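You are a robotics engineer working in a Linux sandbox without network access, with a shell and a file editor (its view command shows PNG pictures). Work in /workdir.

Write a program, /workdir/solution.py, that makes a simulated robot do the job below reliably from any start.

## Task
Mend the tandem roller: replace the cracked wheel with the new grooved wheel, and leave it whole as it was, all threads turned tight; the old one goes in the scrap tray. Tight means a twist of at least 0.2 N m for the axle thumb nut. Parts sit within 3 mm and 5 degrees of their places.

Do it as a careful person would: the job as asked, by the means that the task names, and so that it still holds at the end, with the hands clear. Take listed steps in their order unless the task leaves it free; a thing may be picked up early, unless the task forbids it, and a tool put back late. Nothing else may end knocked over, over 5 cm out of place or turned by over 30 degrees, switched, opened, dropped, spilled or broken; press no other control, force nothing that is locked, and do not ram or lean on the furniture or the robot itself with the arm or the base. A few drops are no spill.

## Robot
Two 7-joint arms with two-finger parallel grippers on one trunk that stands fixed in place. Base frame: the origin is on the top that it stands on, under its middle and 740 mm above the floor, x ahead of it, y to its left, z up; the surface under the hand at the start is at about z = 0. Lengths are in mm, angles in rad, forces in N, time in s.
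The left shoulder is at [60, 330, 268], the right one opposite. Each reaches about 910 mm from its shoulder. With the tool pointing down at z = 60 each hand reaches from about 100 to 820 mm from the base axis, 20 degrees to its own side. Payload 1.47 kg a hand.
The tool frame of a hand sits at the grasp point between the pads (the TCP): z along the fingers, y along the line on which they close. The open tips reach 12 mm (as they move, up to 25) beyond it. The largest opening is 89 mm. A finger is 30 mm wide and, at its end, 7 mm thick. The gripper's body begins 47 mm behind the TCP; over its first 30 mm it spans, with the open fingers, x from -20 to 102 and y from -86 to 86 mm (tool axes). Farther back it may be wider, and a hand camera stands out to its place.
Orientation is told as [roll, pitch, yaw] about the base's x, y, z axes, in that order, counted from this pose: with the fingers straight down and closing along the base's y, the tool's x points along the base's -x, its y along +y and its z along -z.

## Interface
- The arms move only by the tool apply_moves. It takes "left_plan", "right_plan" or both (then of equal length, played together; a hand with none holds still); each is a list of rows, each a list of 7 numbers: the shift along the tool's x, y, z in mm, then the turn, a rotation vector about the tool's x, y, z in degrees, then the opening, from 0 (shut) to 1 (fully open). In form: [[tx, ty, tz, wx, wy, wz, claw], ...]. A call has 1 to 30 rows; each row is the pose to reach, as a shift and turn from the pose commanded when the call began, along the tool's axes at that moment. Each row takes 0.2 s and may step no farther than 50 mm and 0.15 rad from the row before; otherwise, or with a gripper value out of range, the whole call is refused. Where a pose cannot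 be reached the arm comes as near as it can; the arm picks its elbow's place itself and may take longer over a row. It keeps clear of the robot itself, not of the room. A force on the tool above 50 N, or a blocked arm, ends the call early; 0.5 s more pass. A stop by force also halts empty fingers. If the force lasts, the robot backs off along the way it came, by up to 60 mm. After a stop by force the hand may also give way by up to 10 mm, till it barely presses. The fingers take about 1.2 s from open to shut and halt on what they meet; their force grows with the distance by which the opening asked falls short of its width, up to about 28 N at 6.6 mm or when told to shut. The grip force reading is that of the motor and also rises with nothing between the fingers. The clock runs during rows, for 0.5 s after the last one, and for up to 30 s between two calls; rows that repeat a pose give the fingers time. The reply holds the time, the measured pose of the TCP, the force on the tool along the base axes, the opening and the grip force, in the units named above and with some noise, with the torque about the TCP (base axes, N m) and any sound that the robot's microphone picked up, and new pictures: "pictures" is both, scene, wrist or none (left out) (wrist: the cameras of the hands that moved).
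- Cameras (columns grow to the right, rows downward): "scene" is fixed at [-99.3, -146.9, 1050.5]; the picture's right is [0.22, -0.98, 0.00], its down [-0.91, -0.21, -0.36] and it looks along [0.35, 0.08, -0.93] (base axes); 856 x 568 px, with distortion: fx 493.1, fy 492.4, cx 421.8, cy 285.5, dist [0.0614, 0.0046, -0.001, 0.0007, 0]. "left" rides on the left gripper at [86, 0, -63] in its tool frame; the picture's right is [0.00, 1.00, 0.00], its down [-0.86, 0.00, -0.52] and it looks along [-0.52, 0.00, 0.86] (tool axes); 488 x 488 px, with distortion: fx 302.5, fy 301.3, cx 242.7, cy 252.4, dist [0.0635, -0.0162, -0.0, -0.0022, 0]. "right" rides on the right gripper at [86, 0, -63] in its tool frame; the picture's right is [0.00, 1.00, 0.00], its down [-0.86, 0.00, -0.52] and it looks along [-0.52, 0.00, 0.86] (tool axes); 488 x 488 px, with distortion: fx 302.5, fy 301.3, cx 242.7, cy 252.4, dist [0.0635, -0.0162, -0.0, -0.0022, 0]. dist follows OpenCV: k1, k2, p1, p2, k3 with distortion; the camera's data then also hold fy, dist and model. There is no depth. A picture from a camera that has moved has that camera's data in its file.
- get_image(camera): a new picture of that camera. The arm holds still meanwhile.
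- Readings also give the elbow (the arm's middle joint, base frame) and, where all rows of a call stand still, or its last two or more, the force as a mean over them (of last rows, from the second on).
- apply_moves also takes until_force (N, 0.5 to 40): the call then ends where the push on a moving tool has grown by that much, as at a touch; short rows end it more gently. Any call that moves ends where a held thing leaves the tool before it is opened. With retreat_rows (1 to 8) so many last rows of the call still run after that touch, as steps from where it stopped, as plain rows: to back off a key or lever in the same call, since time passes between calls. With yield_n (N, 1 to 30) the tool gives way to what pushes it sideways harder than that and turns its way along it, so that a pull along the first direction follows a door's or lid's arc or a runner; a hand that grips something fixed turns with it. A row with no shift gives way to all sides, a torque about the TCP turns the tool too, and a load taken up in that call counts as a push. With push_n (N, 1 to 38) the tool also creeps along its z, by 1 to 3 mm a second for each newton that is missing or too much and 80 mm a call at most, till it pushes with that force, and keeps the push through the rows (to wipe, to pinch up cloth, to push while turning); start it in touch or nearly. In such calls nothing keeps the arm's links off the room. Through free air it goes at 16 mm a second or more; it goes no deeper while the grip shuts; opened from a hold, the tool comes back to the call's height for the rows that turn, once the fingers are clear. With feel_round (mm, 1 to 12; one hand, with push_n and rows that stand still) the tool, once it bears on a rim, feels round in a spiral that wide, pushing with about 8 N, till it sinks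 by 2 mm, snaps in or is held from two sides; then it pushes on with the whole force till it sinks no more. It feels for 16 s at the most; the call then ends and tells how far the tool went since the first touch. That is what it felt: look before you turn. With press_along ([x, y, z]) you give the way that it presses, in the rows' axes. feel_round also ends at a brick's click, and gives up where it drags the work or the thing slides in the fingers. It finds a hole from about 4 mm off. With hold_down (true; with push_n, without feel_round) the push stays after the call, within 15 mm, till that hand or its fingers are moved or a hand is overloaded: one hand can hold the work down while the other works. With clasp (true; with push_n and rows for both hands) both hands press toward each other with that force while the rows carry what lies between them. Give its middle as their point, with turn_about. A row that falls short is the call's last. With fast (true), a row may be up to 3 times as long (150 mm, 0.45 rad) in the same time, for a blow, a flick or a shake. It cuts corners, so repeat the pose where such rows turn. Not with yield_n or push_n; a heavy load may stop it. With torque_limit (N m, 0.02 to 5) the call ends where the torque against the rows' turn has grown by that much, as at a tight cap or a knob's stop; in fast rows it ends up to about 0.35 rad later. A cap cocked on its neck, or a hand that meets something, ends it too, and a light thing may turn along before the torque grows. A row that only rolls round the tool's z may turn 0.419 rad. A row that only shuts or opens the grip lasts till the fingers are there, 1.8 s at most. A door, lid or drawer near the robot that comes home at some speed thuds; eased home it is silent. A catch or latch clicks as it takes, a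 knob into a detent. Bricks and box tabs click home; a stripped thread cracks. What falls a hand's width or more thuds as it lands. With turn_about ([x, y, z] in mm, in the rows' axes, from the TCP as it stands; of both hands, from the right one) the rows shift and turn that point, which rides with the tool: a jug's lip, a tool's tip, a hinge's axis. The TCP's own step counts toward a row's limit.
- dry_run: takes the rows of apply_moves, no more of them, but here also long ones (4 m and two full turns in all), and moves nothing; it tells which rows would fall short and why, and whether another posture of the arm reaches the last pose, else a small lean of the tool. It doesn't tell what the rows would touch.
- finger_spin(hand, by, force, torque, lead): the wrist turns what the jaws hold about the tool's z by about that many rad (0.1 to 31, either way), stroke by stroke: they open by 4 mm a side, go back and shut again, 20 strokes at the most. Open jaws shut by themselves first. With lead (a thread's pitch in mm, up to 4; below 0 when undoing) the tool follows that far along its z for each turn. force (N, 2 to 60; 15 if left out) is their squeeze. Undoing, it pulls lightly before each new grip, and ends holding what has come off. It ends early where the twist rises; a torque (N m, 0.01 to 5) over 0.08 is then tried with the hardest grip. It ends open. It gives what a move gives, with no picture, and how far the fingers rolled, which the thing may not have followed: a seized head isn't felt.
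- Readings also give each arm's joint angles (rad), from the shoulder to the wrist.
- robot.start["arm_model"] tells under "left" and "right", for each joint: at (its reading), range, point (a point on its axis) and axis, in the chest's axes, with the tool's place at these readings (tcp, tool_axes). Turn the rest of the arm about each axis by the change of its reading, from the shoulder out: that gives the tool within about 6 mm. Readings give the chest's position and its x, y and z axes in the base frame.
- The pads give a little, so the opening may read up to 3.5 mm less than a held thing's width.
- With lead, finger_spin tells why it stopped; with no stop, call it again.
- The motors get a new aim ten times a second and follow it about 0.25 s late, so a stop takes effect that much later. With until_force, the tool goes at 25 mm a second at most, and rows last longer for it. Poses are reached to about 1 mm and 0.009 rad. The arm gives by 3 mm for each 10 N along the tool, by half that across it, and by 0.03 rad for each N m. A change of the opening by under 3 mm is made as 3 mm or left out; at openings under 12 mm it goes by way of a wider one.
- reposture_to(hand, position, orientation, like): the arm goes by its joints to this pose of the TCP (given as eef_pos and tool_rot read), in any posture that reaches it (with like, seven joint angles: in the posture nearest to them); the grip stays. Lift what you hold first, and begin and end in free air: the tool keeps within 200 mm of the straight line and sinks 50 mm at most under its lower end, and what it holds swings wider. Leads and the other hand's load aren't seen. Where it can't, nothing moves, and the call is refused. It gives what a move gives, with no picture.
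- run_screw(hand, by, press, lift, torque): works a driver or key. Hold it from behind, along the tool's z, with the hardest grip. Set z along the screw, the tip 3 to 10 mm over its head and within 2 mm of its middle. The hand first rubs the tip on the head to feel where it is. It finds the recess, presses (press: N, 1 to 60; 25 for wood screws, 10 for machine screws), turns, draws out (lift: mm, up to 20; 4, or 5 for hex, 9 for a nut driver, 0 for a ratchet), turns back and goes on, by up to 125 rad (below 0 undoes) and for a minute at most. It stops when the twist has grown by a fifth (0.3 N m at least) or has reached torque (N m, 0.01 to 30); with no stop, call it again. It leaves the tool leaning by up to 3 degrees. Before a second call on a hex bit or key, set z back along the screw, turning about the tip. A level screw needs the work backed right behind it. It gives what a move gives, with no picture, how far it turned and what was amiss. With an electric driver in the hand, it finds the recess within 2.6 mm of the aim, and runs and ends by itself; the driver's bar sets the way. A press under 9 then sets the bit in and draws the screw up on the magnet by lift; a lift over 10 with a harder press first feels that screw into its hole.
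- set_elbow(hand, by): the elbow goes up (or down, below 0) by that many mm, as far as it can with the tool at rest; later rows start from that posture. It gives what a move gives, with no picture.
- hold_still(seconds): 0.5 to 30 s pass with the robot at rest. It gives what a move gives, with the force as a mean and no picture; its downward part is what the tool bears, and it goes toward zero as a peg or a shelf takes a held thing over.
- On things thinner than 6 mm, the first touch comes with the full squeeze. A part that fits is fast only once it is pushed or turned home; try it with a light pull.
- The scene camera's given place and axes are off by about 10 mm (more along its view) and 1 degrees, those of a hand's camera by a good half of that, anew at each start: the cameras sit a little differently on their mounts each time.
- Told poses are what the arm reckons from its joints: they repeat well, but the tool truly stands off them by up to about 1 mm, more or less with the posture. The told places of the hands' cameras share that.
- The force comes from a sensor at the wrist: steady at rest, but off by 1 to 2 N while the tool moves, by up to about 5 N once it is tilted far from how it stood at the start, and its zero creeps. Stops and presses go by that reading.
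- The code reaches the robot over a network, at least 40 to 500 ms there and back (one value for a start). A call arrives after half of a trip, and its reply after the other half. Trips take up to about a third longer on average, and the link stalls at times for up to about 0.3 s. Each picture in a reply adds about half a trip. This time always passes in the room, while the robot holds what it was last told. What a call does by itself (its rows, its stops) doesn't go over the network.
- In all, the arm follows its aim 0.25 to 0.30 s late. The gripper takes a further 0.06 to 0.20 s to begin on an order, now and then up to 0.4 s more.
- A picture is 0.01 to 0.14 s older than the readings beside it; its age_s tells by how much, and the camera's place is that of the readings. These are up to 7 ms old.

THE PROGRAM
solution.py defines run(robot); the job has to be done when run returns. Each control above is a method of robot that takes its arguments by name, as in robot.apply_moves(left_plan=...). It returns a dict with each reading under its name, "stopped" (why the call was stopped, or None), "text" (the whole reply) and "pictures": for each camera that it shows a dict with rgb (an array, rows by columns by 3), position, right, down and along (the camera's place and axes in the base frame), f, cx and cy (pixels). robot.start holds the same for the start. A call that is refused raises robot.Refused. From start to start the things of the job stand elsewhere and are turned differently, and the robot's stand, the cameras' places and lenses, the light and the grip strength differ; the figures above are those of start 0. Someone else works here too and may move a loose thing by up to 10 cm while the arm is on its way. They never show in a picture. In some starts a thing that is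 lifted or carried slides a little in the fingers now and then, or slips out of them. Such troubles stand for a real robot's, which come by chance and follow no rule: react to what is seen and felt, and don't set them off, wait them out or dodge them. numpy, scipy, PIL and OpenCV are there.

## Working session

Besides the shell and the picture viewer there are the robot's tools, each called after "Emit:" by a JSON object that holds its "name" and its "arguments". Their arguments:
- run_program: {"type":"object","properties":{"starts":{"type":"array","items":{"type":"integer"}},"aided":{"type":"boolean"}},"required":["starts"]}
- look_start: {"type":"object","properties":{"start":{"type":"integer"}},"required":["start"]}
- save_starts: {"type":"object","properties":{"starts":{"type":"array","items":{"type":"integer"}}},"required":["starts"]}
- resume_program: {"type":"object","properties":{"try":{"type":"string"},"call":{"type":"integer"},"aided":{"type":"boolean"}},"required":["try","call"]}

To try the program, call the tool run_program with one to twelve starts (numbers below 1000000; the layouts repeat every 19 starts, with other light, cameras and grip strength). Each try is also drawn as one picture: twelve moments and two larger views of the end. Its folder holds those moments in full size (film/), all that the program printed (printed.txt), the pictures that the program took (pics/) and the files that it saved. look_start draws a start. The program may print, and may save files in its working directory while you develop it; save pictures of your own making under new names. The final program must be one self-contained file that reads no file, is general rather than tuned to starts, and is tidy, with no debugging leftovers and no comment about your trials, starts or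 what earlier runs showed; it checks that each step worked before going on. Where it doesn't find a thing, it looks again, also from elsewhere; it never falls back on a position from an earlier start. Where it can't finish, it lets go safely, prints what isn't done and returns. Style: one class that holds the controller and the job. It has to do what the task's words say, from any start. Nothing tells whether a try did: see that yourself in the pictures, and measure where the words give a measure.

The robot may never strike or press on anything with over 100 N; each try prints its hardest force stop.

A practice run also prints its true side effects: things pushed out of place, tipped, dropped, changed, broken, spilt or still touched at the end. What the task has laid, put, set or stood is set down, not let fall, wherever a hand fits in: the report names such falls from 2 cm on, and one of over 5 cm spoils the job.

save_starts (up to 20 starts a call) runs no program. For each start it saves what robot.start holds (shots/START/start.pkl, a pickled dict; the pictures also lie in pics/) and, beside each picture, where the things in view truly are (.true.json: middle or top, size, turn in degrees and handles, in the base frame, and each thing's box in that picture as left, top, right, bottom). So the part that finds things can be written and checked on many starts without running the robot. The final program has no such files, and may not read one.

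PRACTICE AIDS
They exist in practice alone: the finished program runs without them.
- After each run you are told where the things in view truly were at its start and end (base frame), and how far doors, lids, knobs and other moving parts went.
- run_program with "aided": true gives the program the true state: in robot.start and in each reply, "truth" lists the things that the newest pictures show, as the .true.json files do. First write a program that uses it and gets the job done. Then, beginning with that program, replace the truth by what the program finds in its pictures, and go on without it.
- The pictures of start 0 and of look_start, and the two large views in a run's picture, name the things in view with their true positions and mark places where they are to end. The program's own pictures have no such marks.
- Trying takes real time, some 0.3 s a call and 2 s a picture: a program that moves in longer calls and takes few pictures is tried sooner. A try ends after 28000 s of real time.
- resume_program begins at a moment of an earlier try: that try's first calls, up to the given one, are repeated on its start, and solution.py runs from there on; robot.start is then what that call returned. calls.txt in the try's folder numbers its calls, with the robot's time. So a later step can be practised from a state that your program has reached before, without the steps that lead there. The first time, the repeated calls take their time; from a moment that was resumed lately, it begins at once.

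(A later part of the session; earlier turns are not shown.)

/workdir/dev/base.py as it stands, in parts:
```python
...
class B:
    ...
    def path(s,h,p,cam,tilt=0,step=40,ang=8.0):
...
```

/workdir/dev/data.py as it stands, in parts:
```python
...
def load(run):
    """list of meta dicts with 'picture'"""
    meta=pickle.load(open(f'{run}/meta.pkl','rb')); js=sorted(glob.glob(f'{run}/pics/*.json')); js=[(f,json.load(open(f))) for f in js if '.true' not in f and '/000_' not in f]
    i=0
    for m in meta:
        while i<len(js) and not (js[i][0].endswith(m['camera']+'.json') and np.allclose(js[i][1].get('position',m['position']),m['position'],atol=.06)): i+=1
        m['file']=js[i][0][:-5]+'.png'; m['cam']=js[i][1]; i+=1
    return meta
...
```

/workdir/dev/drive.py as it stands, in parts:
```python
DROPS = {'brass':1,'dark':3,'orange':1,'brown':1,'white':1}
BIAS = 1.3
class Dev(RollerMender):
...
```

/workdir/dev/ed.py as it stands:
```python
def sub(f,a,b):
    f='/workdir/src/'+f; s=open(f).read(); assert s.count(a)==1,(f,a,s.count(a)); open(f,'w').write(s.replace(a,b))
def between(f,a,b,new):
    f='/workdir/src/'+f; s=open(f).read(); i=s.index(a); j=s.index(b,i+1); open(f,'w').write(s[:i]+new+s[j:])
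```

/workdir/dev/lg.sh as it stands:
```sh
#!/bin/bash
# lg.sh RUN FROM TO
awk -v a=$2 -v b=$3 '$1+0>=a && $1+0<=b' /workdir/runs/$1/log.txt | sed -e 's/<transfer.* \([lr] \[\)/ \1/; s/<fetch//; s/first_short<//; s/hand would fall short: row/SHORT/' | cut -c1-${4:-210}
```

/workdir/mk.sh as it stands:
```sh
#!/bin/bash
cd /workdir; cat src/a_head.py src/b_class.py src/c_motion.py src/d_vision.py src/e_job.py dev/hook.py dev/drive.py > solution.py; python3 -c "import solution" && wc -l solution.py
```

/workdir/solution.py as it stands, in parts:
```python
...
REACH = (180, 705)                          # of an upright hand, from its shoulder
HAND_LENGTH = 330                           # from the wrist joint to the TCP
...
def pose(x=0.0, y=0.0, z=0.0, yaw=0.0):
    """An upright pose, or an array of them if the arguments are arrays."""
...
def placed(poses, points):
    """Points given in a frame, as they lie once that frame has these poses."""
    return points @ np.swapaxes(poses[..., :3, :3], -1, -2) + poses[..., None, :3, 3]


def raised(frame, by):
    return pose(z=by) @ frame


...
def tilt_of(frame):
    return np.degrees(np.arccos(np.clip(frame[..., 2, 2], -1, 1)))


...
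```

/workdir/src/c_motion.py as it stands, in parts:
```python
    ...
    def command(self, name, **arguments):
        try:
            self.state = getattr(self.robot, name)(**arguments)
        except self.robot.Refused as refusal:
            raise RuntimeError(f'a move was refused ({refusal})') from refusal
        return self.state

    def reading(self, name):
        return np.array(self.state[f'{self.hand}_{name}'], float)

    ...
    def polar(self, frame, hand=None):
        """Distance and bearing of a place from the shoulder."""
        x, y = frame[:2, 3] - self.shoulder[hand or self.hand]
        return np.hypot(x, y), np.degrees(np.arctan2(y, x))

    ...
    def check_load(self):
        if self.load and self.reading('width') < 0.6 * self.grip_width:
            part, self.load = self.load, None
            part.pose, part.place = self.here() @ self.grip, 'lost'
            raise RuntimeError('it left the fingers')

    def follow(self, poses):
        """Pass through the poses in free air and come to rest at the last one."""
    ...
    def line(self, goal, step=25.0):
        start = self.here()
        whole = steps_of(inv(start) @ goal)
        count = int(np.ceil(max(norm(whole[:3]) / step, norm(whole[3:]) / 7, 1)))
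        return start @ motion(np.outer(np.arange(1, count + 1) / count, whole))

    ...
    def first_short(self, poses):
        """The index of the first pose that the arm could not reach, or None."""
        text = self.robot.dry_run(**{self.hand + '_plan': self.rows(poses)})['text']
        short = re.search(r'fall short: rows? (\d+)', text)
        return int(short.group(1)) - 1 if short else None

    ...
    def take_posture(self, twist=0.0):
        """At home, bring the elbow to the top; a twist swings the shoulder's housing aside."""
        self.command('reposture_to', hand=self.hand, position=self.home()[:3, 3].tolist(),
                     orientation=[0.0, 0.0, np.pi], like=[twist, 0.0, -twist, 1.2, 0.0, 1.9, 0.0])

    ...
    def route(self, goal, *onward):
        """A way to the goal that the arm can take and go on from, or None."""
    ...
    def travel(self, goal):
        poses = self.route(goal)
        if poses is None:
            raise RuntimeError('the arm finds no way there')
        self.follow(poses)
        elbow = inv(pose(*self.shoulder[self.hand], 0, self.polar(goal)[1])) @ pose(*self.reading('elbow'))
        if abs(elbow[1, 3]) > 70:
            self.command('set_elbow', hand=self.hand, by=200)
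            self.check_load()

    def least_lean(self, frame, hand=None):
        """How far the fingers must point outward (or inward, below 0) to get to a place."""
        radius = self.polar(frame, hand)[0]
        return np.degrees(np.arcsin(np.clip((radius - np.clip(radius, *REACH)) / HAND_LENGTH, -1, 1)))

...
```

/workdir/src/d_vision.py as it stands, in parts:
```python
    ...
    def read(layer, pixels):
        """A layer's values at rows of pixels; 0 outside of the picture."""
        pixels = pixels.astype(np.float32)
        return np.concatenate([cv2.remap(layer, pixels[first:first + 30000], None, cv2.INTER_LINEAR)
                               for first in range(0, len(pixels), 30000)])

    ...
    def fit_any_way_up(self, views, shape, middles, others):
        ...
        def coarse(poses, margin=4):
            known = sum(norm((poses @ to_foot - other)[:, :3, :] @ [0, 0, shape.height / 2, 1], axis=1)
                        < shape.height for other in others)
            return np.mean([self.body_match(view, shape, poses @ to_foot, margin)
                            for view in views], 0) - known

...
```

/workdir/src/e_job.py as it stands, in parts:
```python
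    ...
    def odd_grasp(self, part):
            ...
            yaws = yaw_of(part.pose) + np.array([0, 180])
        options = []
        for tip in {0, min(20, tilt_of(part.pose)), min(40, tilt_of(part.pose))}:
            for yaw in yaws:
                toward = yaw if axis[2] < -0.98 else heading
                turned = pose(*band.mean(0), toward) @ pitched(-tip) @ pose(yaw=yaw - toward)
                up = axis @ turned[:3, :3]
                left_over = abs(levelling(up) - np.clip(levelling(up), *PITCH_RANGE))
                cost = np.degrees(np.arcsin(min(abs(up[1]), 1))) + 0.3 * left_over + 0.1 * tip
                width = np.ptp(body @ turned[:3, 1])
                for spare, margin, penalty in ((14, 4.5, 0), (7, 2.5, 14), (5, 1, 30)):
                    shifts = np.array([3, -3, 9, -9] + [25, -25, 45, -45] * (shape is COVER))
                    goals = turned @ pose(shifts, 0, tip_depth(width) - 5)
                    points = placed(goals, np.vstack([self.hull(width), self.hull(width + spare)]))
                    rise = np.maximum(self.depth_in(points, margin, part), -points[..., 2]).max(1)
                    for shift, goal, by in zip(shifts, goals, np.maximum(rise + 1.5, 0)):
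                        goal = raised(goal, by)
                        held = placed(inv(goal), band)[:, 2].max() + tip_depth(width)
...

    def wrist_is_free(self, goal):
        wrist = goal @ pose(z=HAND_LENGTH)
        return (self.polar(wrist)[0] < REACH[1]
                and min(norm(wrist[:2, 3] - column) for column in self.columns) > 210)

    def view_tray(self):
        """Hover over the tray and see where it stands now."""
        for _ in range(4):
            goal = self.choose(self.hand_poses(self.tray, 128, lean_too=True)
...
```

```bash
cd /workdir && dev/lg.sh 021_start1 282 320 260 | grep -v " pic " | sed -e 's/F \[[^]]*\] Tz [-0-9.]* //' | cut -c1-200; dev/lg.sh 021_start1 408 413 260; dev/lg.sh 021_start7 236 292 260 | grep -v " pic " | sed -e 's/F \[[^]]*\] Tz [-0-9.]* //' | cut -c1-200; python3 -c "
import pickle;s=pickle.load(open('shots/0/start.pkl','rb'));print(s['arm_model']['left'])"
```

```text
282 383.6 apply_ jaws<close_on<take<step_with l [627.9, -18.7, 26.5] yaw -5.3 lean 0.0 w 26.7 g 28.0 q [0.5, 0.9, 0.1, 1.3, -0.1, 1.0, 0.5]
282 383.6 ## hold thumb nut
282 383.6    truth axle th[626.0, -18.0, 8.0]y121.0t180
283 387.0 apply_ feel<take<step_with<step_with l [627.2, -19.0, 66.9] yaw -5.3 lean 0.0 w 26.7 g 27.8 q [0.5, 0.9, 0.1, 1.2, -0.1, 1.0, 0.5]
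284 387.0 dry route<choose<park
285 387.0 dry route<travel<lay
286 390.4 apply_ follow<travel<lay<park l [444.3, 149.9, 72.2] yaw -59.7 lean 65.1 w 26.7 g 28.1 q [-1.4, 1.3, 1.2, 2.8, 0.0, -0.4, -1.7]
287 392.9 set_el travel<lay<park<step_with l [444.7, 149.4, 72.6] yaw -60.1 lean 64.9 w 26.7 g 27.6 q [-0.3, 0.7, 0.1, 2.6, -1.1, -1.1, -0.2] left hand out of reach, approached as far as the arm can: 
288 395.3 apply_ feel<lay<park<step_with l [444.2, 149.5, 37.8] yaw -59.9 lean 64.9 w 26.7 g 27.7 q [-0.3, 0.8, 0.1, 2.6, -1.1, -1.2, -0.3]
289 397.6 apply_ feel<lay<park<step_with l [444.3, 150.6, 26.3] yaw -59.6 lean 65.2 w 26.7 g 27.8 q [-0.3, 0.9, 0.1, 2.6, -1.1, -1.2, -0.3] stopped in row 9 (left hand): the force on the tool changed 
290 398.8 apply_ jaws<let_go<lay<park l [444.2, 150.5, 26.3] yaw -59.6 lean 65.2 w 38.9 g 0.1 q [-0.3, 0.9, 0.1, 2.6, -1.1, -1.2, -0.3]
291 400.0 apply_ follow<let_go<lay<park l [444.3, 150.0, 71.0] yaw -59.6 lean 65.1 w 38.9 g 0.1 q [-0.3, 0.7, 0.1, 2.6, -1.1, -1.1, -0.2]
292 400.0 dry route<choose<views_round
293 400.0 dry route<travel<views_round
294 403.7 apply_ follow<travel<views_round<locate l [448.5, 144.6, 135.6] yaw -140.7 lean 0.0 w 88.8 g 0.1 q [0.7, 0.5, -0.3, 1.7, -3.0, -1.0, 1.0]
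296 403.7 dry route<choose<views_round
297 403.7 dry route<travel<views_round
298 408.0 apply_ follow<travel<views_round<locate l [447.5, 144.4, 135.3] yaw -25.7 lean 0.2 w 88.8 g 0.1 q [1.1, 0.6, -0.9, 1.7, -2.6, -1.1, 2.7]
299 409.2 set_el travel<views_round<locate<step_with l [447.3, 144.4, 134.9] yaw -25.7 lean 0.2 w 88.8 g 0.2 q [0.8, 0.5, -0.6, 1.7, -2.8, -1.0, 2.9] left hand out of reach, approached as far as the a
301 409.2 dry route<choose<views_round left SHORT 8, 9, 10, 11, 12, 13, 14, 15, 16, 17, 18 (row 8: joint 6, 7 at its end (1 is at the shoulder); short by 2.0 mm and 0.07 rad; another posture of the ar
302 409.2 dry route<choose<views_round left SHORT 14, 15, 16, 17, 18, 19, 20, 21, 22, 23, 24, 25, 26 (row 14: joint 6, 7 at its end (1 is at the shoulder); short by 1.0 mm and 0.052 rad; another postu
303 409.2 dry route<choose<views_round left SHORT 9, 10, 11, 12, 13 (row 9: joint 6, 7 at its end (1 is at the shoulder); short by 2.0 mm and 0.14 rad; another posture of the arm reaches the last pose
304 409.2 dry route<choose<views_round left SHORT 15, 16, 17, 18, 19, 20, 21 (row 15: joint 6, 7 at its end (1 is at the shoulder); short by 1.0 mm and 0.122 rad; another posture of the arm reaches th
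305 409.2 dry route<choose<views_round left SHORT 8, 9, 10, 11, 12, 13, 14, 15, 16, 17, 18 (row 8: joint 6, 7 at its end (1 is at the shoulder); short by 5.0 mm and 0.14 rad; another posture of the ar
306 409.2 dry route<choose<views_round left SHORT 14, 15, 16, 17, 18, 19, 20, 21, 22, 23, 24, 25, 26, 27 (row 14: joint 6, 7 at its end (1 is at the shoulder); short by 2.0 mm and 0.07 rad; another po
307 409.2 dry route<choose<views_round left SHORT 8, 9, 10, 11, 12, 13 (row 8: joint 6, 7 at its end (1 is at the shoulder); short by 4.0 mm and 0.07 rad; another posture of the arm reaches the last p
308 409.2 dry route<choose<views_round left SHORT 14, 15, 16, 17, 18, 19, 20 (row 14: joint 6, 7 at its end (1 is at the shoulder); short by 1.0 mm and 0.122 rad; another posture of the arm reaches th
309 409.2 dry route<choose<views_round left SHORT 8, 9, 10, 11, 12, 13, 14, 15, 16, 17, 18 (row 8: joint 6, 7 at its end (1 is at the shoulder); short by 9.0 mm and 0.14 rad; another posture of the ar
310 409.2 dry route<choose<views_round left SHORT 15, 16, 17, 18, 19, 20, 21, 22, 23, 24, 25, 26, 27, 28 (row 15: joint 6, 7 at its end (1 is at the shoulder); short by 3.0 mm and 0.14 rad; another po
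311 409.2 dry route<choose<views_round left SHORT 8, 9, 10, 11, 12, 13 (row 8: joint 6, 7 at its end (1 is at the shoulder); short by 13.0 mm and 0.122 rad; another posture of the arm reaches the last
312 409.2 dry route<choose<views_round left SHORT 15, 16, 17, 18, 19, 20, 21, 22, 23 (row 15: joint 6, 7 at its end (1 is at the shoulder); short by 1.0 mm and 0.087 rad; another posture of the arm re
312 409.2 ## spot brass <463.3 123.2 18.2 y53.0 l175.9> 2.07 583
312 409.2    truth axle th[453.0, 137.0, 15.0]y48.0t115
312 409.2 ## located astray <463.3 123.2 18.2 y53.0 l175.9>
313 409.2 dry route<cheapest<odd_grasp left SHORT 8, 9, 10, 11, 12, 13 (row 8: joint 6, 7 at its end (1 is at the shoulder); short by 2.0 mm and 0.052 rad; another posture of the arm reaches the last 
314 409.2 dry route<cheapest<odd_grasp left SHORT 15, 16, 17, 18, 19, 20, 21, 22 (row 15: joint 6, 7 at its end (1 is at the shoulder); short by 24.0 mm and 0.122 rad; another posture of the arm reach
315 409.2 dry route<cheapest<odd_grasp left SHORT 10, 11, 12, 13, 14, 15 (row 10: joint 6, 7 at its end (1 is at the shoulder); short by 5.0 mm and 0.14 rad; another posture of the arm reaches the las
316 409.2 dry route<cheapest<odd_grasp left SHORT 15, 16, 17, 18, 19, 20, 21, 22, 23, 24 (row 15: joint 6, 7 at its end (1 is at the shoulder); short by 2.0 mm and 0.157 rad; another posture of the ar
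317 409.2 dry route<cheapest<odd_grasp
317 409.2 ## odd [<459.4 117.8 35.9 y-122.4 l40.0>] 41.23 34.84
318 409.2 dry route<travel<approach
319 416.4 apply_ follow<travel<approach<take l [459.2, 117.5, 95.0] yaw -122.5 lean 39.8 w 40.9 g 0.0 q [1.5, 1.1, -1.1, 1.6, -2.8, -1.0, 1.5]
320 417.4 set_el travel<approach<take<step_with l [459.4, 117.7, 96.0] yaw -122.4 lean 39.7 w 40.9 g 0.0 q [1.5, 1.0, -1.0, 1.6, -3.0, -1.0, 1.6] left hand out of reach, approached as far as the arm c
408 509.5 apply_ follow<let_go<lay<park l [448.0, 144.3, 73.1] yaw -60.0 lean 0.2 F [-0.2, -0.3, -0.2] Tz 0.02 w 38.3 g 0.0 q [0.9, 0.6, -0.6, 1.8, -2.7, -0.9, 2.2]
409 509.5 dry route<choose<square_grasp left SHORT 8, 9, 10 (row 8: joint 6, 7 at its end (1 is at the shoulder); short by 8.0 mm and 0.052 rad; another posture of the arm reaches the last pose)
410 509.5 dry route<choose<square_grasp left SHORT 22, 23, 24 (row 22: joint 6, 7 at its end (1 is at the shoulder); short by 18.0 mm and 0.017 rad; another posture of the arm reaches the last pose)
410 509.5 ## TROUBLE cover the hand cannot get at it
411 511.3 apply_ feel<back_off l [447.5, 143.9, 89.8] yaw -60.0 lean 0.2 F [-0.2, -0.3, -0.4] Tz 0.02 w 58.4 g 0.1 q [0.9, 0.6, -0.6, 1.8, -2.7, -0.9, 2.2]
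412 511.3 dry route<choose<square_grasp left SHORT 8, 9, 10 (row 8: joint 6, 7 at its end (1 is at the shoulder); short by 8.0 mm and 0.052 rad; another posture of the arm reaches the last pose)
413 511.3 dry route<choose<square_grasp left SHORT 22, 23, 24 (row 22: joint 6, 7 at its end (1 is at the shoulder); short by 18.0 mm and 0.017 rad; another posture of the arm reaches the last pose)
413 511.3 ## TROUBLE cover the hand cannot get at it
236 392.0 apply_ feel<take<step_with<step_with l [602.2, 7.5, 27.2] yaw 62.2 lean 0.0 w 32.3 g 0.0 q [0.8, 0.8, -0.3, 1.5, 0.3, 0.9, 1.4]
237 393.6 apply_ jaws<close_on<take<step_with l [602.1, 7.4, 27.4] yaw 62.2 lean 0.0 w 26.5 g 23.0 q [0.8, 0.8, -0.3, 1.5, 0.3, 0.9, 1.4]
237 393.6 ## hold thumb nut
237 393.6    truth axle th[606.0, 14.0, 8.0]y103.0t180
238 397.3 apply_ feel<take<step_with<step_with l [602.7, 7.7, 67.0] yaw 62.3 lean 0.0 w 26.5 g 22.8 q [0.8, 0.8, -0.4, 1.5, 0.3, 1.0, 1.5]
239 397.3 dry route<choose<park
240 397.3 dry route<travel<lay
241 403.1 apply_ follow<travel<lay<park l [464.5, 157.6, 69.0] yaw -60.0 lean 65.0 w 26.5 g 23.1 q [-0.1, 0.2, 0.2, 2.6, 2.0, 1.0, -2.9]
242 405.7 apply_ feel<lay<park<step_with l [464.5, 157.4, 36.2] yaw -59.9 lean 65.0 w 26.5 g 23.2 q [-0.1, 0.3, 0.2, 2.6, 2.0, 1.0, -3.0]
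243 408.4 apply_ feel<lay<park<step_with l [463.8, 157.9, 24.1] yaw -59.9 lean 65.0 w 26.5 g 22.5 q [-0.1, 0.4, 0.2, 2.6, 2.0, 1.0, -3.0] stopped in row 9 (left hand): the force on the tool changed by
244 409.8 apply_ jaws<let_go<lay<park l [463.8, 157.8, 24.0] yaw -60.4 lean 65.0 w 38.8 g 0.0 q [-0.1, 0.4, 0.2, 2.6, 2.0, 1.0, -3.0]
245 411.3 apply_ follow<let_go<lay<park l [463.9, 158.0, 69.2] yaw -60.5 lean 65.0 w 38.8 g 0.1 q [-0.1, 0.2, 0.2, 2.6, 2.0, 1.0, -2.9]
246 411.3 dry route<choose<views_round
247 411.3 dry route<travel<views_round
248 415.8 apply_ follow<travel<views_round<locate l [470.9, 146.2, 135.0] yaw -139.0 lean 0.3 w 88.7 g 0.0 q [0.1, 0.1, 0.3, 2.3, -0.0, 0.8, -2.0]
250 415.8 dry route<choose<views_round
251 415.8 dry route<travel<views_round
252 421.1 apply_ follow<travel<views_round<locate l [470.3, 146.3, 134.7] yaw -24.1 lean 0.3 w 88.7 g 0.0 q [0.2, 0.1, 0.3, 2.3, -0.0, 0.8, 0.0]
254 421.1 dry route<choose<views_round
255 421.1 dry route<travel<views_round
256 426.5 apply_ follow<travel<views_round<locate l [470.3, 145.9, 135.0] yaw 91.0 lean 0.3 w 88.7 g 0.0 q [0.2, 0.1, 0.2, 2.3, -0.0, 0.8, 2.0]
257 426.5 ## spot brass <483.3 129.9 16.4 y-64.3 l176.4> 1.82 434
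257 426.5    truth axle th[474.0, 140.0, 23.0]y4.0t115
257 426.5 ## located astray <483.3 129.9 16.4 y-64.3 l176.4>
258 426.5 dry route<cheapest<odd_grasp
258 426.5 ## odd [<489.9 129.6 31.1 y0.8 l40.0>] 41.18 33.25
259 426.5 dry route<travel<approach
260 433.4 apply_ follow<travel<approach<take l [489.9, 130.0, 91.3] yaw 0.7 lean 39.9 w 41.1 g 0.1 q [0.0, 0.8, 0.4, 1.4, 0.0, 1.6, 0.4]
261 434.8 set_el travel<approach<take<step_with l [490.0, 130.1, 91.3] yaw 0.9 lean 39.9 w 41.1 g 0.1 q [0.2, 0.7, 0.2, 1.4, 0.1, 1.6, 0.3] left hand out of reach, approached as far as the arm can: ro
262 436.0 apply_ follow<settle<take<step_with l [489.5, 129.2, 80.7] yaw 0.8 lean 39.9 w 41.1 g 0.1 q [0.2, 0.7, 0.2, 1.4, 0.1, 1.6, 0.3]
263 439.4 apply_ feel<take<step_with<step_with l [490.5, 129.5, 31.2] yaw 0.7 lean 40.0 w 41.1 g 0.0 q [0.2, 0.8, 0.2, 1.5, 0.1, 1.5, 0.3]
264 441.1 apply_ jaws<close_on<take<step_with l [490.4, 129.5, 31.3] yaw 0.7 lean 40.0 w 26.9 g 22.8 q [0.2, 0.8, 0.2, 1.5, 0.1, 1.5, 0.3]
264 441.1 ## hold thumb nut
264 441.1    truth axle th[483.0, 129.0, 8.0]y-6.0t180
265 444.8 apply_ feel<take<step_with<step_with l [490.1, 129.7, 71.5] yaw 0.7 lean 39.9 w 26.9 g 22.7 q [0.2, 0.8, 0.2, 1.5, 0.1, 1.6, 0.3]
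266 444.8 dry route<choose<park
267 444.8 dry route<travel<lay
268 449.7 apply_ follow<travel<lay<park l [462.5, 159.6, 68.9] yaw -59.6 lean 64.8 w 26.9 g 22.7 q [-0.4, 0.2, 0.5, 2.6, 2.0, 0.9, -2.9]
269 452.3 apply_ feel<lay<park<step_with l [463.3, 159.7, 35.9] yaw -60.2 lean 64.8 w 26.9 g 23.1 q [-0.4, 0.4, 0.4, 2.6, 2.0, 0.9, -3.0]
270 454.8 apply_ feel<lay<park<step_with l [463.8, 159.3, 24.2] yaw -60.2 lean 65.2 w 26.9 g 22.8 q [-0.4, 0.4, 0.4, 2.6, 2.0, 0.9, -3.0] stopped in row 9 (left hand): the force on the tool changed by
271 456.2 apply_ jaws<let_go<lay<park l [463.6, 159.1, 24.1] yaw -60.5 lean 65.4 w 38.8 g 0.0 q [-0.4, 0.4, 0.4, 2.6, 2.0, 0.9, -3.0]
272 457.6 apply_ follow<let_go<lay<park l [462.9, 159.6, 68.9] yaw -60.4 lean 65.3 w 38.8 g 0.0 q [-0.4, 0.2, 0.5, 2.6, 2.0, 0.9, -2.9]
273 457.6 dry route<choose<views_round
274 457.6 dry route<travel<views_round
275 462.1 apply_ follow<travel<views_round<locate l [473.3, 145.2, 135.2] yaw -139.3 lean 0.2 w 88.7 g 0.0 q [-0.2, 0.1, 0.6, 2.2, -0.1, 0.8, -2.0]
277 462.1 dry route<choose<views_round
278 462.1 dry route<travel<views_round
279 467.6 apply_ follow<travel<views_round<locate l [471.3, 145.4, 135.2] yaw -24.1 lean 0.3 w 88.7 g 0.1 q [-0.1, 0.1, 0.5, 2.3, -0.0, 0.8, 0.0]
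281 467.6 dry route<choose<views_round
282 467.6 dry route<travel<views_round
283 472.9 apply_ follow<travel<views_round<locate l [472.0, 145.3, 134.5] yaw 90.9 lean 0.3 w 88.7 g 0.0 q [0.0, 0.1, 0.4, 2.2, -0.0, 0.8, 2.0]
284 472.9 ## spot brass <481.4 147.7 13.5 y123.8 l91.7> 1.15 334
284 472.9    truth axle th[485.0, 140.0, 13.0]y28.0t90
284 472.9 ## located astray <481.4 147.7 13.5 y123.8 l91.7>
285 472.9 dry route<cheapest<odd_grasp
285 472.9 ## odd [<491.1 129.5 30.9 y-61.9 l20.0>] 40.87 4.00
286 472.9 dry route<travel<approach
287 481.7 apply_ follow<travel<approach<take l [491.1, 129.5, 91.0] yaw -61.7 lean 19.9 w 40.8 g 0.1 q [-0.1, 0.5, 0.7, 1.9, -0.5, 1.2, -0.2]
288 483.0 apply_ follow<settle<take<step_with l [490.8, 129.0, 81.1] yaw -61.8 lean 20.0 w 40.8 g 0.1 q [-0.1, 0.5, 0.7, 1.9, -0.5, 1.2, -0.2]
289 484.2 apply_ follow<settle<take<step_with l [490.7, 129.1, 81.2] yaw -61.8 lean 20.0 w 40.8 g 0.1 q [-0.1, 0.5, 0.7, 1.9, -0.5, 1.2, -0.2]
290 485.4 apply_ follow<settle<take<step_with l [491.5, 129.6, 80.2] yaw -62.3 lean 20.0 w 40.8 g 0.1 q [-0.1, 0.5, 0.7, 1.9, -0.5, 1.2, -0.2]
291 488.9 apply_ feel<take<step_with<step_with l [491.1, 130.0, 31.3] yaw -61.7 lean 19.9 w 40.8 g 0.1 q [-0.0, 0.6, 0.6, 1.9, -0.6, 1.1, -0.2]
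292 490.2 apply_ follow<settle<take<step_with l [491.1, 130.0, 31.7] yaw -61.7 lean 19.9 w 40.8 g 0.0 q [-0.0, 0.6, 0.6, 1.9, -0.6, 1.1, -0.2]
{'at': [-0.85416, -0.28519, 0.42883, 2.26142, 0.12881, 1.14441, 2.64784], 'range': [[-3.05433, 3.05433], [-2.02458, 2.05949], [-3.05433, 3.05433], [-0.05236, 3.15905], [-3.05433, 3.05433], [-1.65806, 3.10669], [-3.05433, 3.05433]], 'point': [[60.0, 330.0, 0.0], [60.0, 330.0, 0.0], [5.9, 267.8, 281.2], [52.4, 288.0, 294.6], [359.6, 442.3, 222.8], [359.6, 442.3, 222.8], [426.4, 478.3, 125.8]], 'axis': [[0.0, 0.0, -1.0], [-0.7541, 0.6568, 0.0], [0.1848, 0.2122, -0.9596], [-0.4237, 0.8982, 0.117], [-0.8013, -0.4319, 0.414], [-0.4744, 0.8803, 0.0001], [0.0005, 0.0001, 1.0]], 'slides': [False, False, False, False, False, False, False], 'tcp': [426.4, 478.3, -24.0], 'tool_axes': [[-1.0, -0.0005, 0.0005], [-0.0005, 1.0, -0.0001], [-0.0005, -0.0001, -1.0]]}
```

```bash
cd /workdir && python3 - <<'EOF'
import sys; sys.path.insert(0,'dev')
from ed import *
sub('e_job.py','''    def wrist_is_free(self, goal):
        wrist = goal @ pose(z=HAND_LENGTH)
        return (self.polar(wrist)[0] < REACH[1]
                and min(norm(wrist[:2, 3] - column) for column in self.columns) > 210)

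''','')
sub('c_motion.py','''    def least_lean(self, frame, hand=None):''','''    def wrist_is_free(self, goal):
        """Whether the wrist keeps off the robot and stays bent the usual way at this pose."""
        wrist = goal @ pose(z=HAND_LENGTH)
        radius = self.polar(wrist)[0]
        return (min(self.polar(goal)[0] - 90, 550) < radius < REACH[1]
                and min(norm(wrist[:2, 3] - column) for column in self.columns) > 210)

    def least_lean(self, frame, hand=None):''')
sub('c_motion.py','''        self.follow(poses)
        elbow = inv(pose(*self.shoulder[self.hand], 0, self.polar(goal)[1])) @ pose(*self.reading('elbow'))
        if abs(elbow[1, 3]) > 70:
''','''        self.follow(poses)
        if self.load is None and tilt_of(goal) < 5 and self.reading('joint angles')[5] < 0:
            upward = self.line(raised(goal, 420 - goal[2, 3]), step=15)     # the wrist has flipped
            self.follow(upward[:self.first_short(upward)])
            self.take_posture()
            self.follow(self.route(goal) or [])
        plane = pose(*self.shoulder[self.hand], 0, self.polar(goal)[1])
        if abs(placed(inv(plane), self.reading('elbow'))[0, 1]) > 70:
''')
sub('e_job.py','''                cost = np.degrees(np.arcsin(min(abs(up[1]), 1))) + 0.3 * left_over + 0.1 * tip
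''','''                cost = (np.degrees(np.arcsin(min(abs(up[1]), 1))) + 0.3 * left_over + 0.1 * tip
                        + 12 * (not self.wrist_is_free(turned)))
''')
sub('d_vision.py','''                        < shape.height for other in others)''','''                        < 0.7 * shape.width for other in others)''')
s=open('dev/drive.py').read().replace("DROPS = {'brass':1,'dark':3,'orange':1,'brown':1,'white':1}","DROPS = {'brass':1}").replace('BIAS = 1.3','BIAS = 0'); open('dev/drive.py','w').write(s)
EOF
./mk.sh && python3 dev/lint.py && python3 -c "
from solution import *
print(placed(pose(1,2,3),np.array([1.,1,1])).shape)"
```

```text
1558 solution.py
unused methods []
unused globals []
(1, 3)
```

```bash
cd /workdir && python3 - <<'EOF'
import sys; sys.path.insert(0,'dev')
from ed import *
between('c_motion.py','''        if self.load is None and tilt_of(goal) < 5''','''    def wrist_is_free''','''        plane = pose(*self.shoulder[self.hand], 0, self.polar(goal)[1])
        if self.load is None and tilt_of(goal) < 5 and self.reading('joint angles')[5] < 0:
            upward = self.line(raised(goal, 420 - goal[2, 3]), step=15)     # the wrist has flipped
            self.follow(upward[:self.first_short(upward)])
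            self.take_posture()
            self.travel(goal)
        elif abs(placed(inv(plane), self.reading('elbow'))[0, 1]) > 70:
            self.command('set_elbow', hand=self.hand, by=200)
            self.check_load()

''')
EOF
./mk.sh && python3 dev/lint.py
```

```text
1558 solution.py
unused methods []
unused globals []
```

Emit:
{"name": "run_program", "arguments": {"starts": [1,7,3,15], "aided": true}}

```text
start 1: the program ran to its end; ended at 764 s after 534 calls; force stops 0; side effects: none; picture: runs/022_start1/film.png
truly, at the start (base frame, mm): grooved wheel middle [679.0, 167.0, 7.0], turned 22.0 degrees; grooved wheel middle [511.0, 65.0, 13.0], turned 180.0 degrees; carriage cover middle [550.0, 57.0, 34.0], turned 180.0 degrees; axle thumb nut middle [589.0, 65.0, 45.0], turned 180.0 degrees; axle thumb nut middle [511.0, 65.0, 45.0], turned 180.0 degrees; cracked wheel middle [589.0, 65.0, 13.0], turned 180.0 degrees; scrap tray top [250.0, 80.0, 4.0], turned 180.0 degrees; scrap tray middle [250.0, 80.0, 15.0], turned 180.0 degrees; tandem roller carriage middle [550.0, 57.0, 24.0], turned 180.0 degrees; leaflet middle [667.0, -162.0, 133.0], turned -175.0 degrees
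truly, at the end (base frame, mm): grooved wheel middle [589.0, 65.0, 13.0], turned -53.0 degrees; grooved wheel middle [511.0, 65.0, 13.0], turned 180.0 degrees; carriage cover middle [550.0, 57.0, 33.0], turned 179.0 degrees; axle thumb nut middle [589.0, 65.0, 45.0], turned -76.0 degrees; axle thumb nut middle [511.0, 65.0, 45.0], turned 74.0 degrees; cracked wheel middle [250.0, 79.0, 11.0], turned 0.0 degrees; scrap tray top [250.0, 80.0, 4.0], turned 180.0 degrees; short offcut middle [304.0, -555.0, 422.0], turned -2.0 degrees
The roller is mended, and the cracked wheel lies in the scrap tray.
D D tw0.29 tw0.35

start 7: the program ran to its end; ended at 1016 s after 607 calls; force stops 0; side effects: none; picture: runs/022_start7/film.png
truly, at the start (base frame, mm): grooved wheel middle [609.0, -55.0, 7.0], turned 27.0 degrees; grooved wheel middle [511.0, 65.0, 13.0], turned 180.0 degrees; carriage cover middle [550.0, 57.0, 34.0], turned 180.0 degrees; axle thumb nut middle [589.0, 65.0, 45.0], turned 180.0 degrees; axle thumb nut middle [511.0, 65.0, 45.0], turned 180.0 degrees; cracked wheel middle [589.0, 65.0, 13.0], turned 180.0 degrees; scrap tray top [250.0, 80.0, 4.0], turned 180.0 degrees; leaflet middle [674.0, -222.0, 133.0], turned -175.0 degrees; tandem roller carriage middle [550.0, 57.0, 24.0], turned 180.0 degrees; scrap tray middle [250.0, 80.0, 15.0], turned 180.0 degrees
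truly, at the end (base frame, mm): grooved wheel middle [589.0, 65.0, 13.0], turned -58.0 degrees; grooved wheel middle [511.0, 64.0, 13.0], turned 179.0 degrees; carriage cover middle [549.0, 57.0, 33.0], turned 180.0 degrees; axle thumb nut middle [589.0, 65.0, 45.0], turned 176.0 degrees; axle thumb nut middle [511.0, 65.0, 45.0], turned 64.0 degrees; cracked wheel middle [250.0, 80.0, 11.0], turned 0.0 degrees; scrap tray top [250.0, 80.0, 4.0], turned 180.0 degrees; short offcut middle [304.0, -555.0, 422.0], turned -2.0 degrees
The roller is mended, and the cracked wheel lies in the scrap tray.
D D 428:thumb :the fingers did not close on it tw0.29 tw0.29

start 3: the program ran to its end; ended at 966 s after 617 calls; force stops 0; side effects: none; picture: runs/022_start3/film.png
truly, at the start (base frame, mm): grooved wheel middle [715.0, 26.0, 7.0], turned 53.0 degrees; spacer collar middle [589.0, 65.0, 25.0], turned -180.0 degrees; grooved wheel middle [511.0, 65.0, 13.0], turned 180.0 degrees; spacer collar middle [511.0, 65.0, 25.0], turned 180.0 degrees; carriage cover middle [550.0, 57.0, 34.0], turned -180.0 degrees; axle thumb nut middle [589.0, 65.0, 45.0], turned -180.0 degrees; axle thumb nut middle [511.0, 65.0, 45.0], turned -180.0 degrees; cracked wheel middle [589.0, 65.0, 13.0], turned 180.0 degrees; scrap tray top [250.0, 80.0, 4.0], turned 180.0 degrees; leaflet middle [659.0, -190.0, 133.0], turned -164.0 degrees; scrap tray middle [250.0, 80.0, 15.0], turned 180.0 degrees; tandem roller carriage middle [550.0, 57.0, 24.0], turned 180.0 degrees
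truly, at the end (base frame, mm): grooved wheel middle [589.0, 65.0, 13.0], turned -43.0 degrees; spacer collar middle [589.0, 65.0, 25.0], turned 106.0 degrees; grooved wheel middle [511.0, 65.0, 13.0], turned 179.0 degrees; spacer collar middle [511.0, 65.0, 25.0], turned 179.0 degrees; carriage cover middle [549.0, 58.0, 33.0], turned 180.0 degrees; axle thumb nut middle [589.0, 65.0, 45.0], turned 87.0 degrees; axle thumb nut middle [511.0, 65.0, 45.0], turned -81.0 degrees; cracked wheel middle [249.0, 81.0, 11.0], turned 0.0 degrees; scrap tray top [250.0, 80.0, 4.0], turned 180.0 degrees; short offcut middle [304.0, -555.0, 422.0], turned -2.0 degrees; short offcut middle [316.0, -620.0, 422.0], turned -1.0 degrees; short offcut middle [303.0, -685.0, 422.0], turned 3.0 degrees
The roller is mended, and the cracked wheel lies in the scrap tray.
D D tw0.29 tw0.32

start 15: the program ran to its end; ended at 911 s after 648 calls; force stops 0; side effects: none; picture: runs/022_start15/film.png
truly, at the start (base frame, mm): grooved wheel middle [227.0, -111.0, 7.0], turned -144.0 degrees; spacer collar middle [511.0, -65.0, 25.0], turned 0.0 degrees; grooved wheel middle [589.0, -65.0, 13.0], turned 0.0 degrees; spacer collar middle [589.0, -65.0, 25.0], turned 0.0 degrees; carriage cover middle [550.0, -57.0, 34.0], turned 0.0 degrees; axle thumb nut middle [511.0, -65.0, 45.0], turned 0.0 degrees; axle thumb nut middle [589.0, -65.0, 45.0], turned 0.0 degrees; cracked wheel middle [511.0, -65.0, 13.0], turned 0.0 degrees; scrap tray top [850.0, -80.0, 4.0], turned 0.0 degrees; leaflet middle [584.0, 171.0, 133.0], turned -4.0 degrees; tandem roller carriage middle [550.0, -57.0, 24.0], turned 0.0 degrees
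truly, at the end (base frame, mm): grooved wheel middle [511.0, -64.0, 13.0], turned 148.0 degrees; spacer collar middle [511.0, -64.0, 25.0], turned -52.0 degrees; grooved wheel middle [590.0, -65.0, 13.0], turned -1.0 degrees; spacer collar middle [590.0, -65.0, 25.0], turned -1.0 degrees; carriage cover middle [551.0, -57.0, 33.0], turned 0.0 degrees; axle thumb nut middle [511.0, -65.0, 45.0], turned 75.0 degrees; axle thumb nut middle [589.0, -65.0, 45.0], turned 25.0 degrees; cracked wheel middle [840.0, -79.0, 11.0], turned 91.0 degrees; scrap tray top [850.0, -80.0, 4.0], turned 0.0 degrees; short offcut middle [796.0, 555.0, 422.0], turned 178.0 degrees; short offcut middle [784.0, 620.0, 422.0], turned 179.0 degrees
The roller is mended, and the cracked wheel lies in the scrap tray.
D D 426:spacer:the fingers did not close on it tw0.33 tw0.32
```

View /workdir/runs/022_start15/film.png

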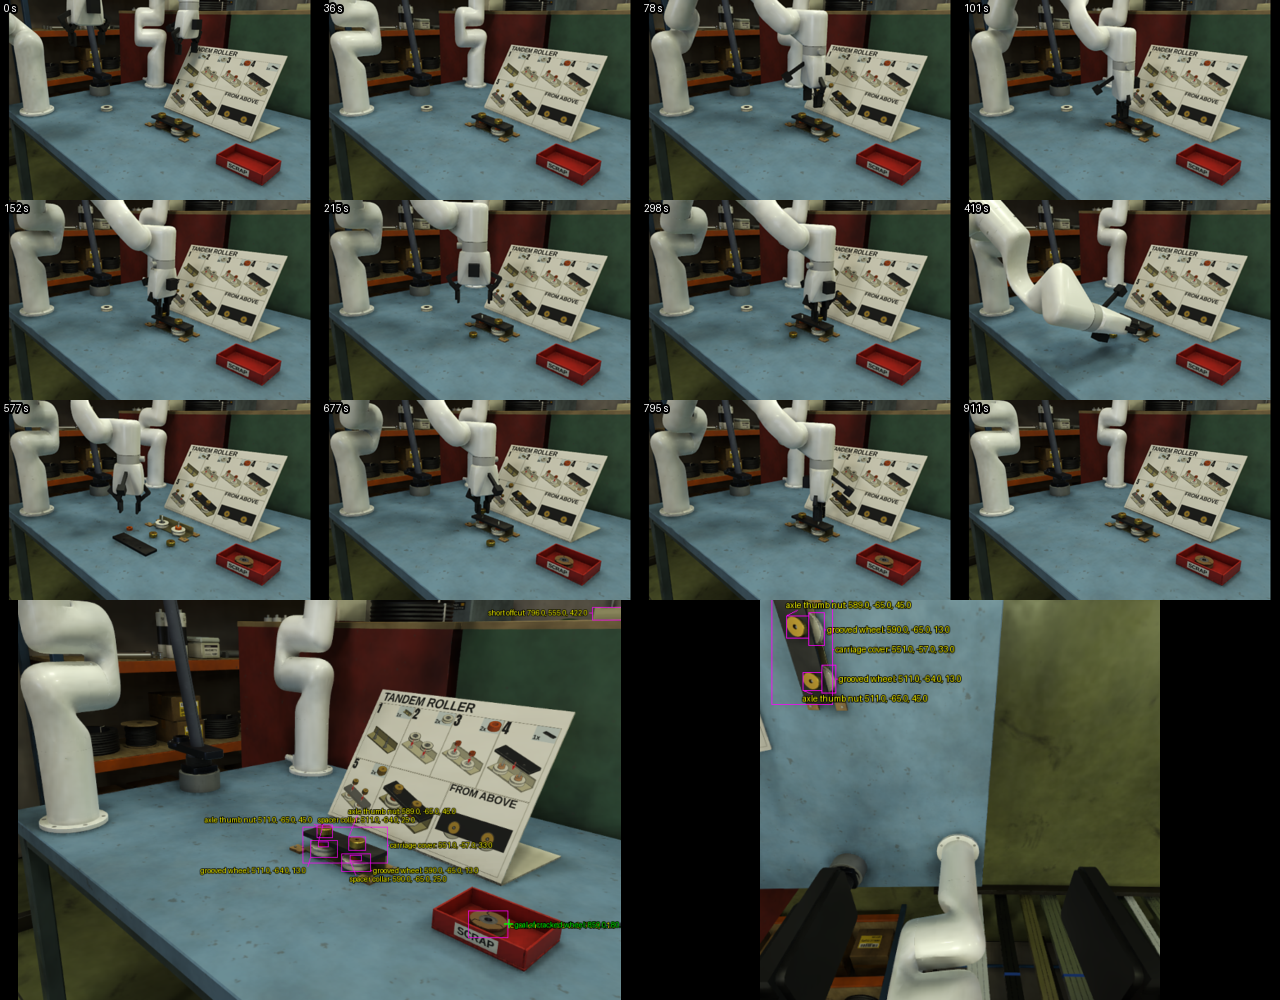

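```bash
cd /workdir && sed -i "s/^DROPS = .*/DROPS = {}/" dev/drive.py && ./mk.sh && python3 dev/lint.py && head -2 dev/drive.py; grep "##" runs/022_start15/log.txt | sed -n '/spacer/,$p' | head -30 | cut -c1-170; for r in runs/022*; do echo $r $(grep -c "repost" $r/log.txt); done
```

```text
1558 solution.py
unused methods []
unused globals []
DROPS = {}
BIAS = 0
365 505.6 ## hold spacer
377 520.1 ## on roller brown <511.5 -64.0 6.0 y0.3 l0.0> 0.82
384 529.1 ## hold cracked wheel
389 537.3 ## recognise red <850.5 -78.6 0.0 y0.3 l0.0> 0.75
400 548.4 ## recognise red <850.3 -78.6 -0.0 y0.3 l0.0> 0.98
400 548.4 ## scrapped [[0.89, <840.3 -76.6 4.0 y0.0 l0.0>]]
404 554.1 ## recognise white <227.6 -110.7 0.0 y0.0 l0.0> 0.90
408 560.5 ## hold new wheel
413 566.1 ## grip -0.30 0.43 0.77
415 572.4 ## gap 0.20 [0.0, 0.0, 0.0]
421 577.2 ## recognise orange <451.3 -163.8 0.0 y0.0 l0.0> 1.00
426 583.9 ## TROUBLE spacer the fingers did not close on it
440 599.8 ## spot orange <425.6 -81.4 8.5 y-44.4 l177.8> 1.90 218
452 611.9 ## spot orange <426.0 -81.5 8.7 y134.7 l179.0> 1.91 212
452 611.9 ## located astray <425.9 -81.7 0.0 y-9.0 l0.0>
460 624.3 ## hold spacer
465 631.9 ## grip 0.17 0.49 0.93
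467 637.1 ## gap 0.20 [0.0, 0.0, 0.0]
473 643.1 ## recognise dark <550.1 -224.5 0.0 y1.1 l0.0> 0.91
478 650.3 ## hold cover
483 654.9 ## grip 1.10 0.52 0.78
487 661.5 ## gap 0.90 [0.0, 0.0, 0.0]
493 665.5 ## recognise brass <551.4 -143.2 0.0 y0.0 l0.0> 1.00
497 671.6 ## hold thumb nut
502 675.8 ## grip -0.28 0.56 0.75
506 681.1 ## gap 0.20 [0.0, 0.0, 0.0]
553 770.8 ## ran down 6.05
559 777.2 ## twist 0.33 2
565 781.6 ## recognise brass <631.2 -143.6 0.0 y0.0 l0.0> 0.98
569 787.6 ## hold thumb nut
runs/022_start1 4
runs/022_start15 4
runs/022_start3 4
runs/022_start7 4
```

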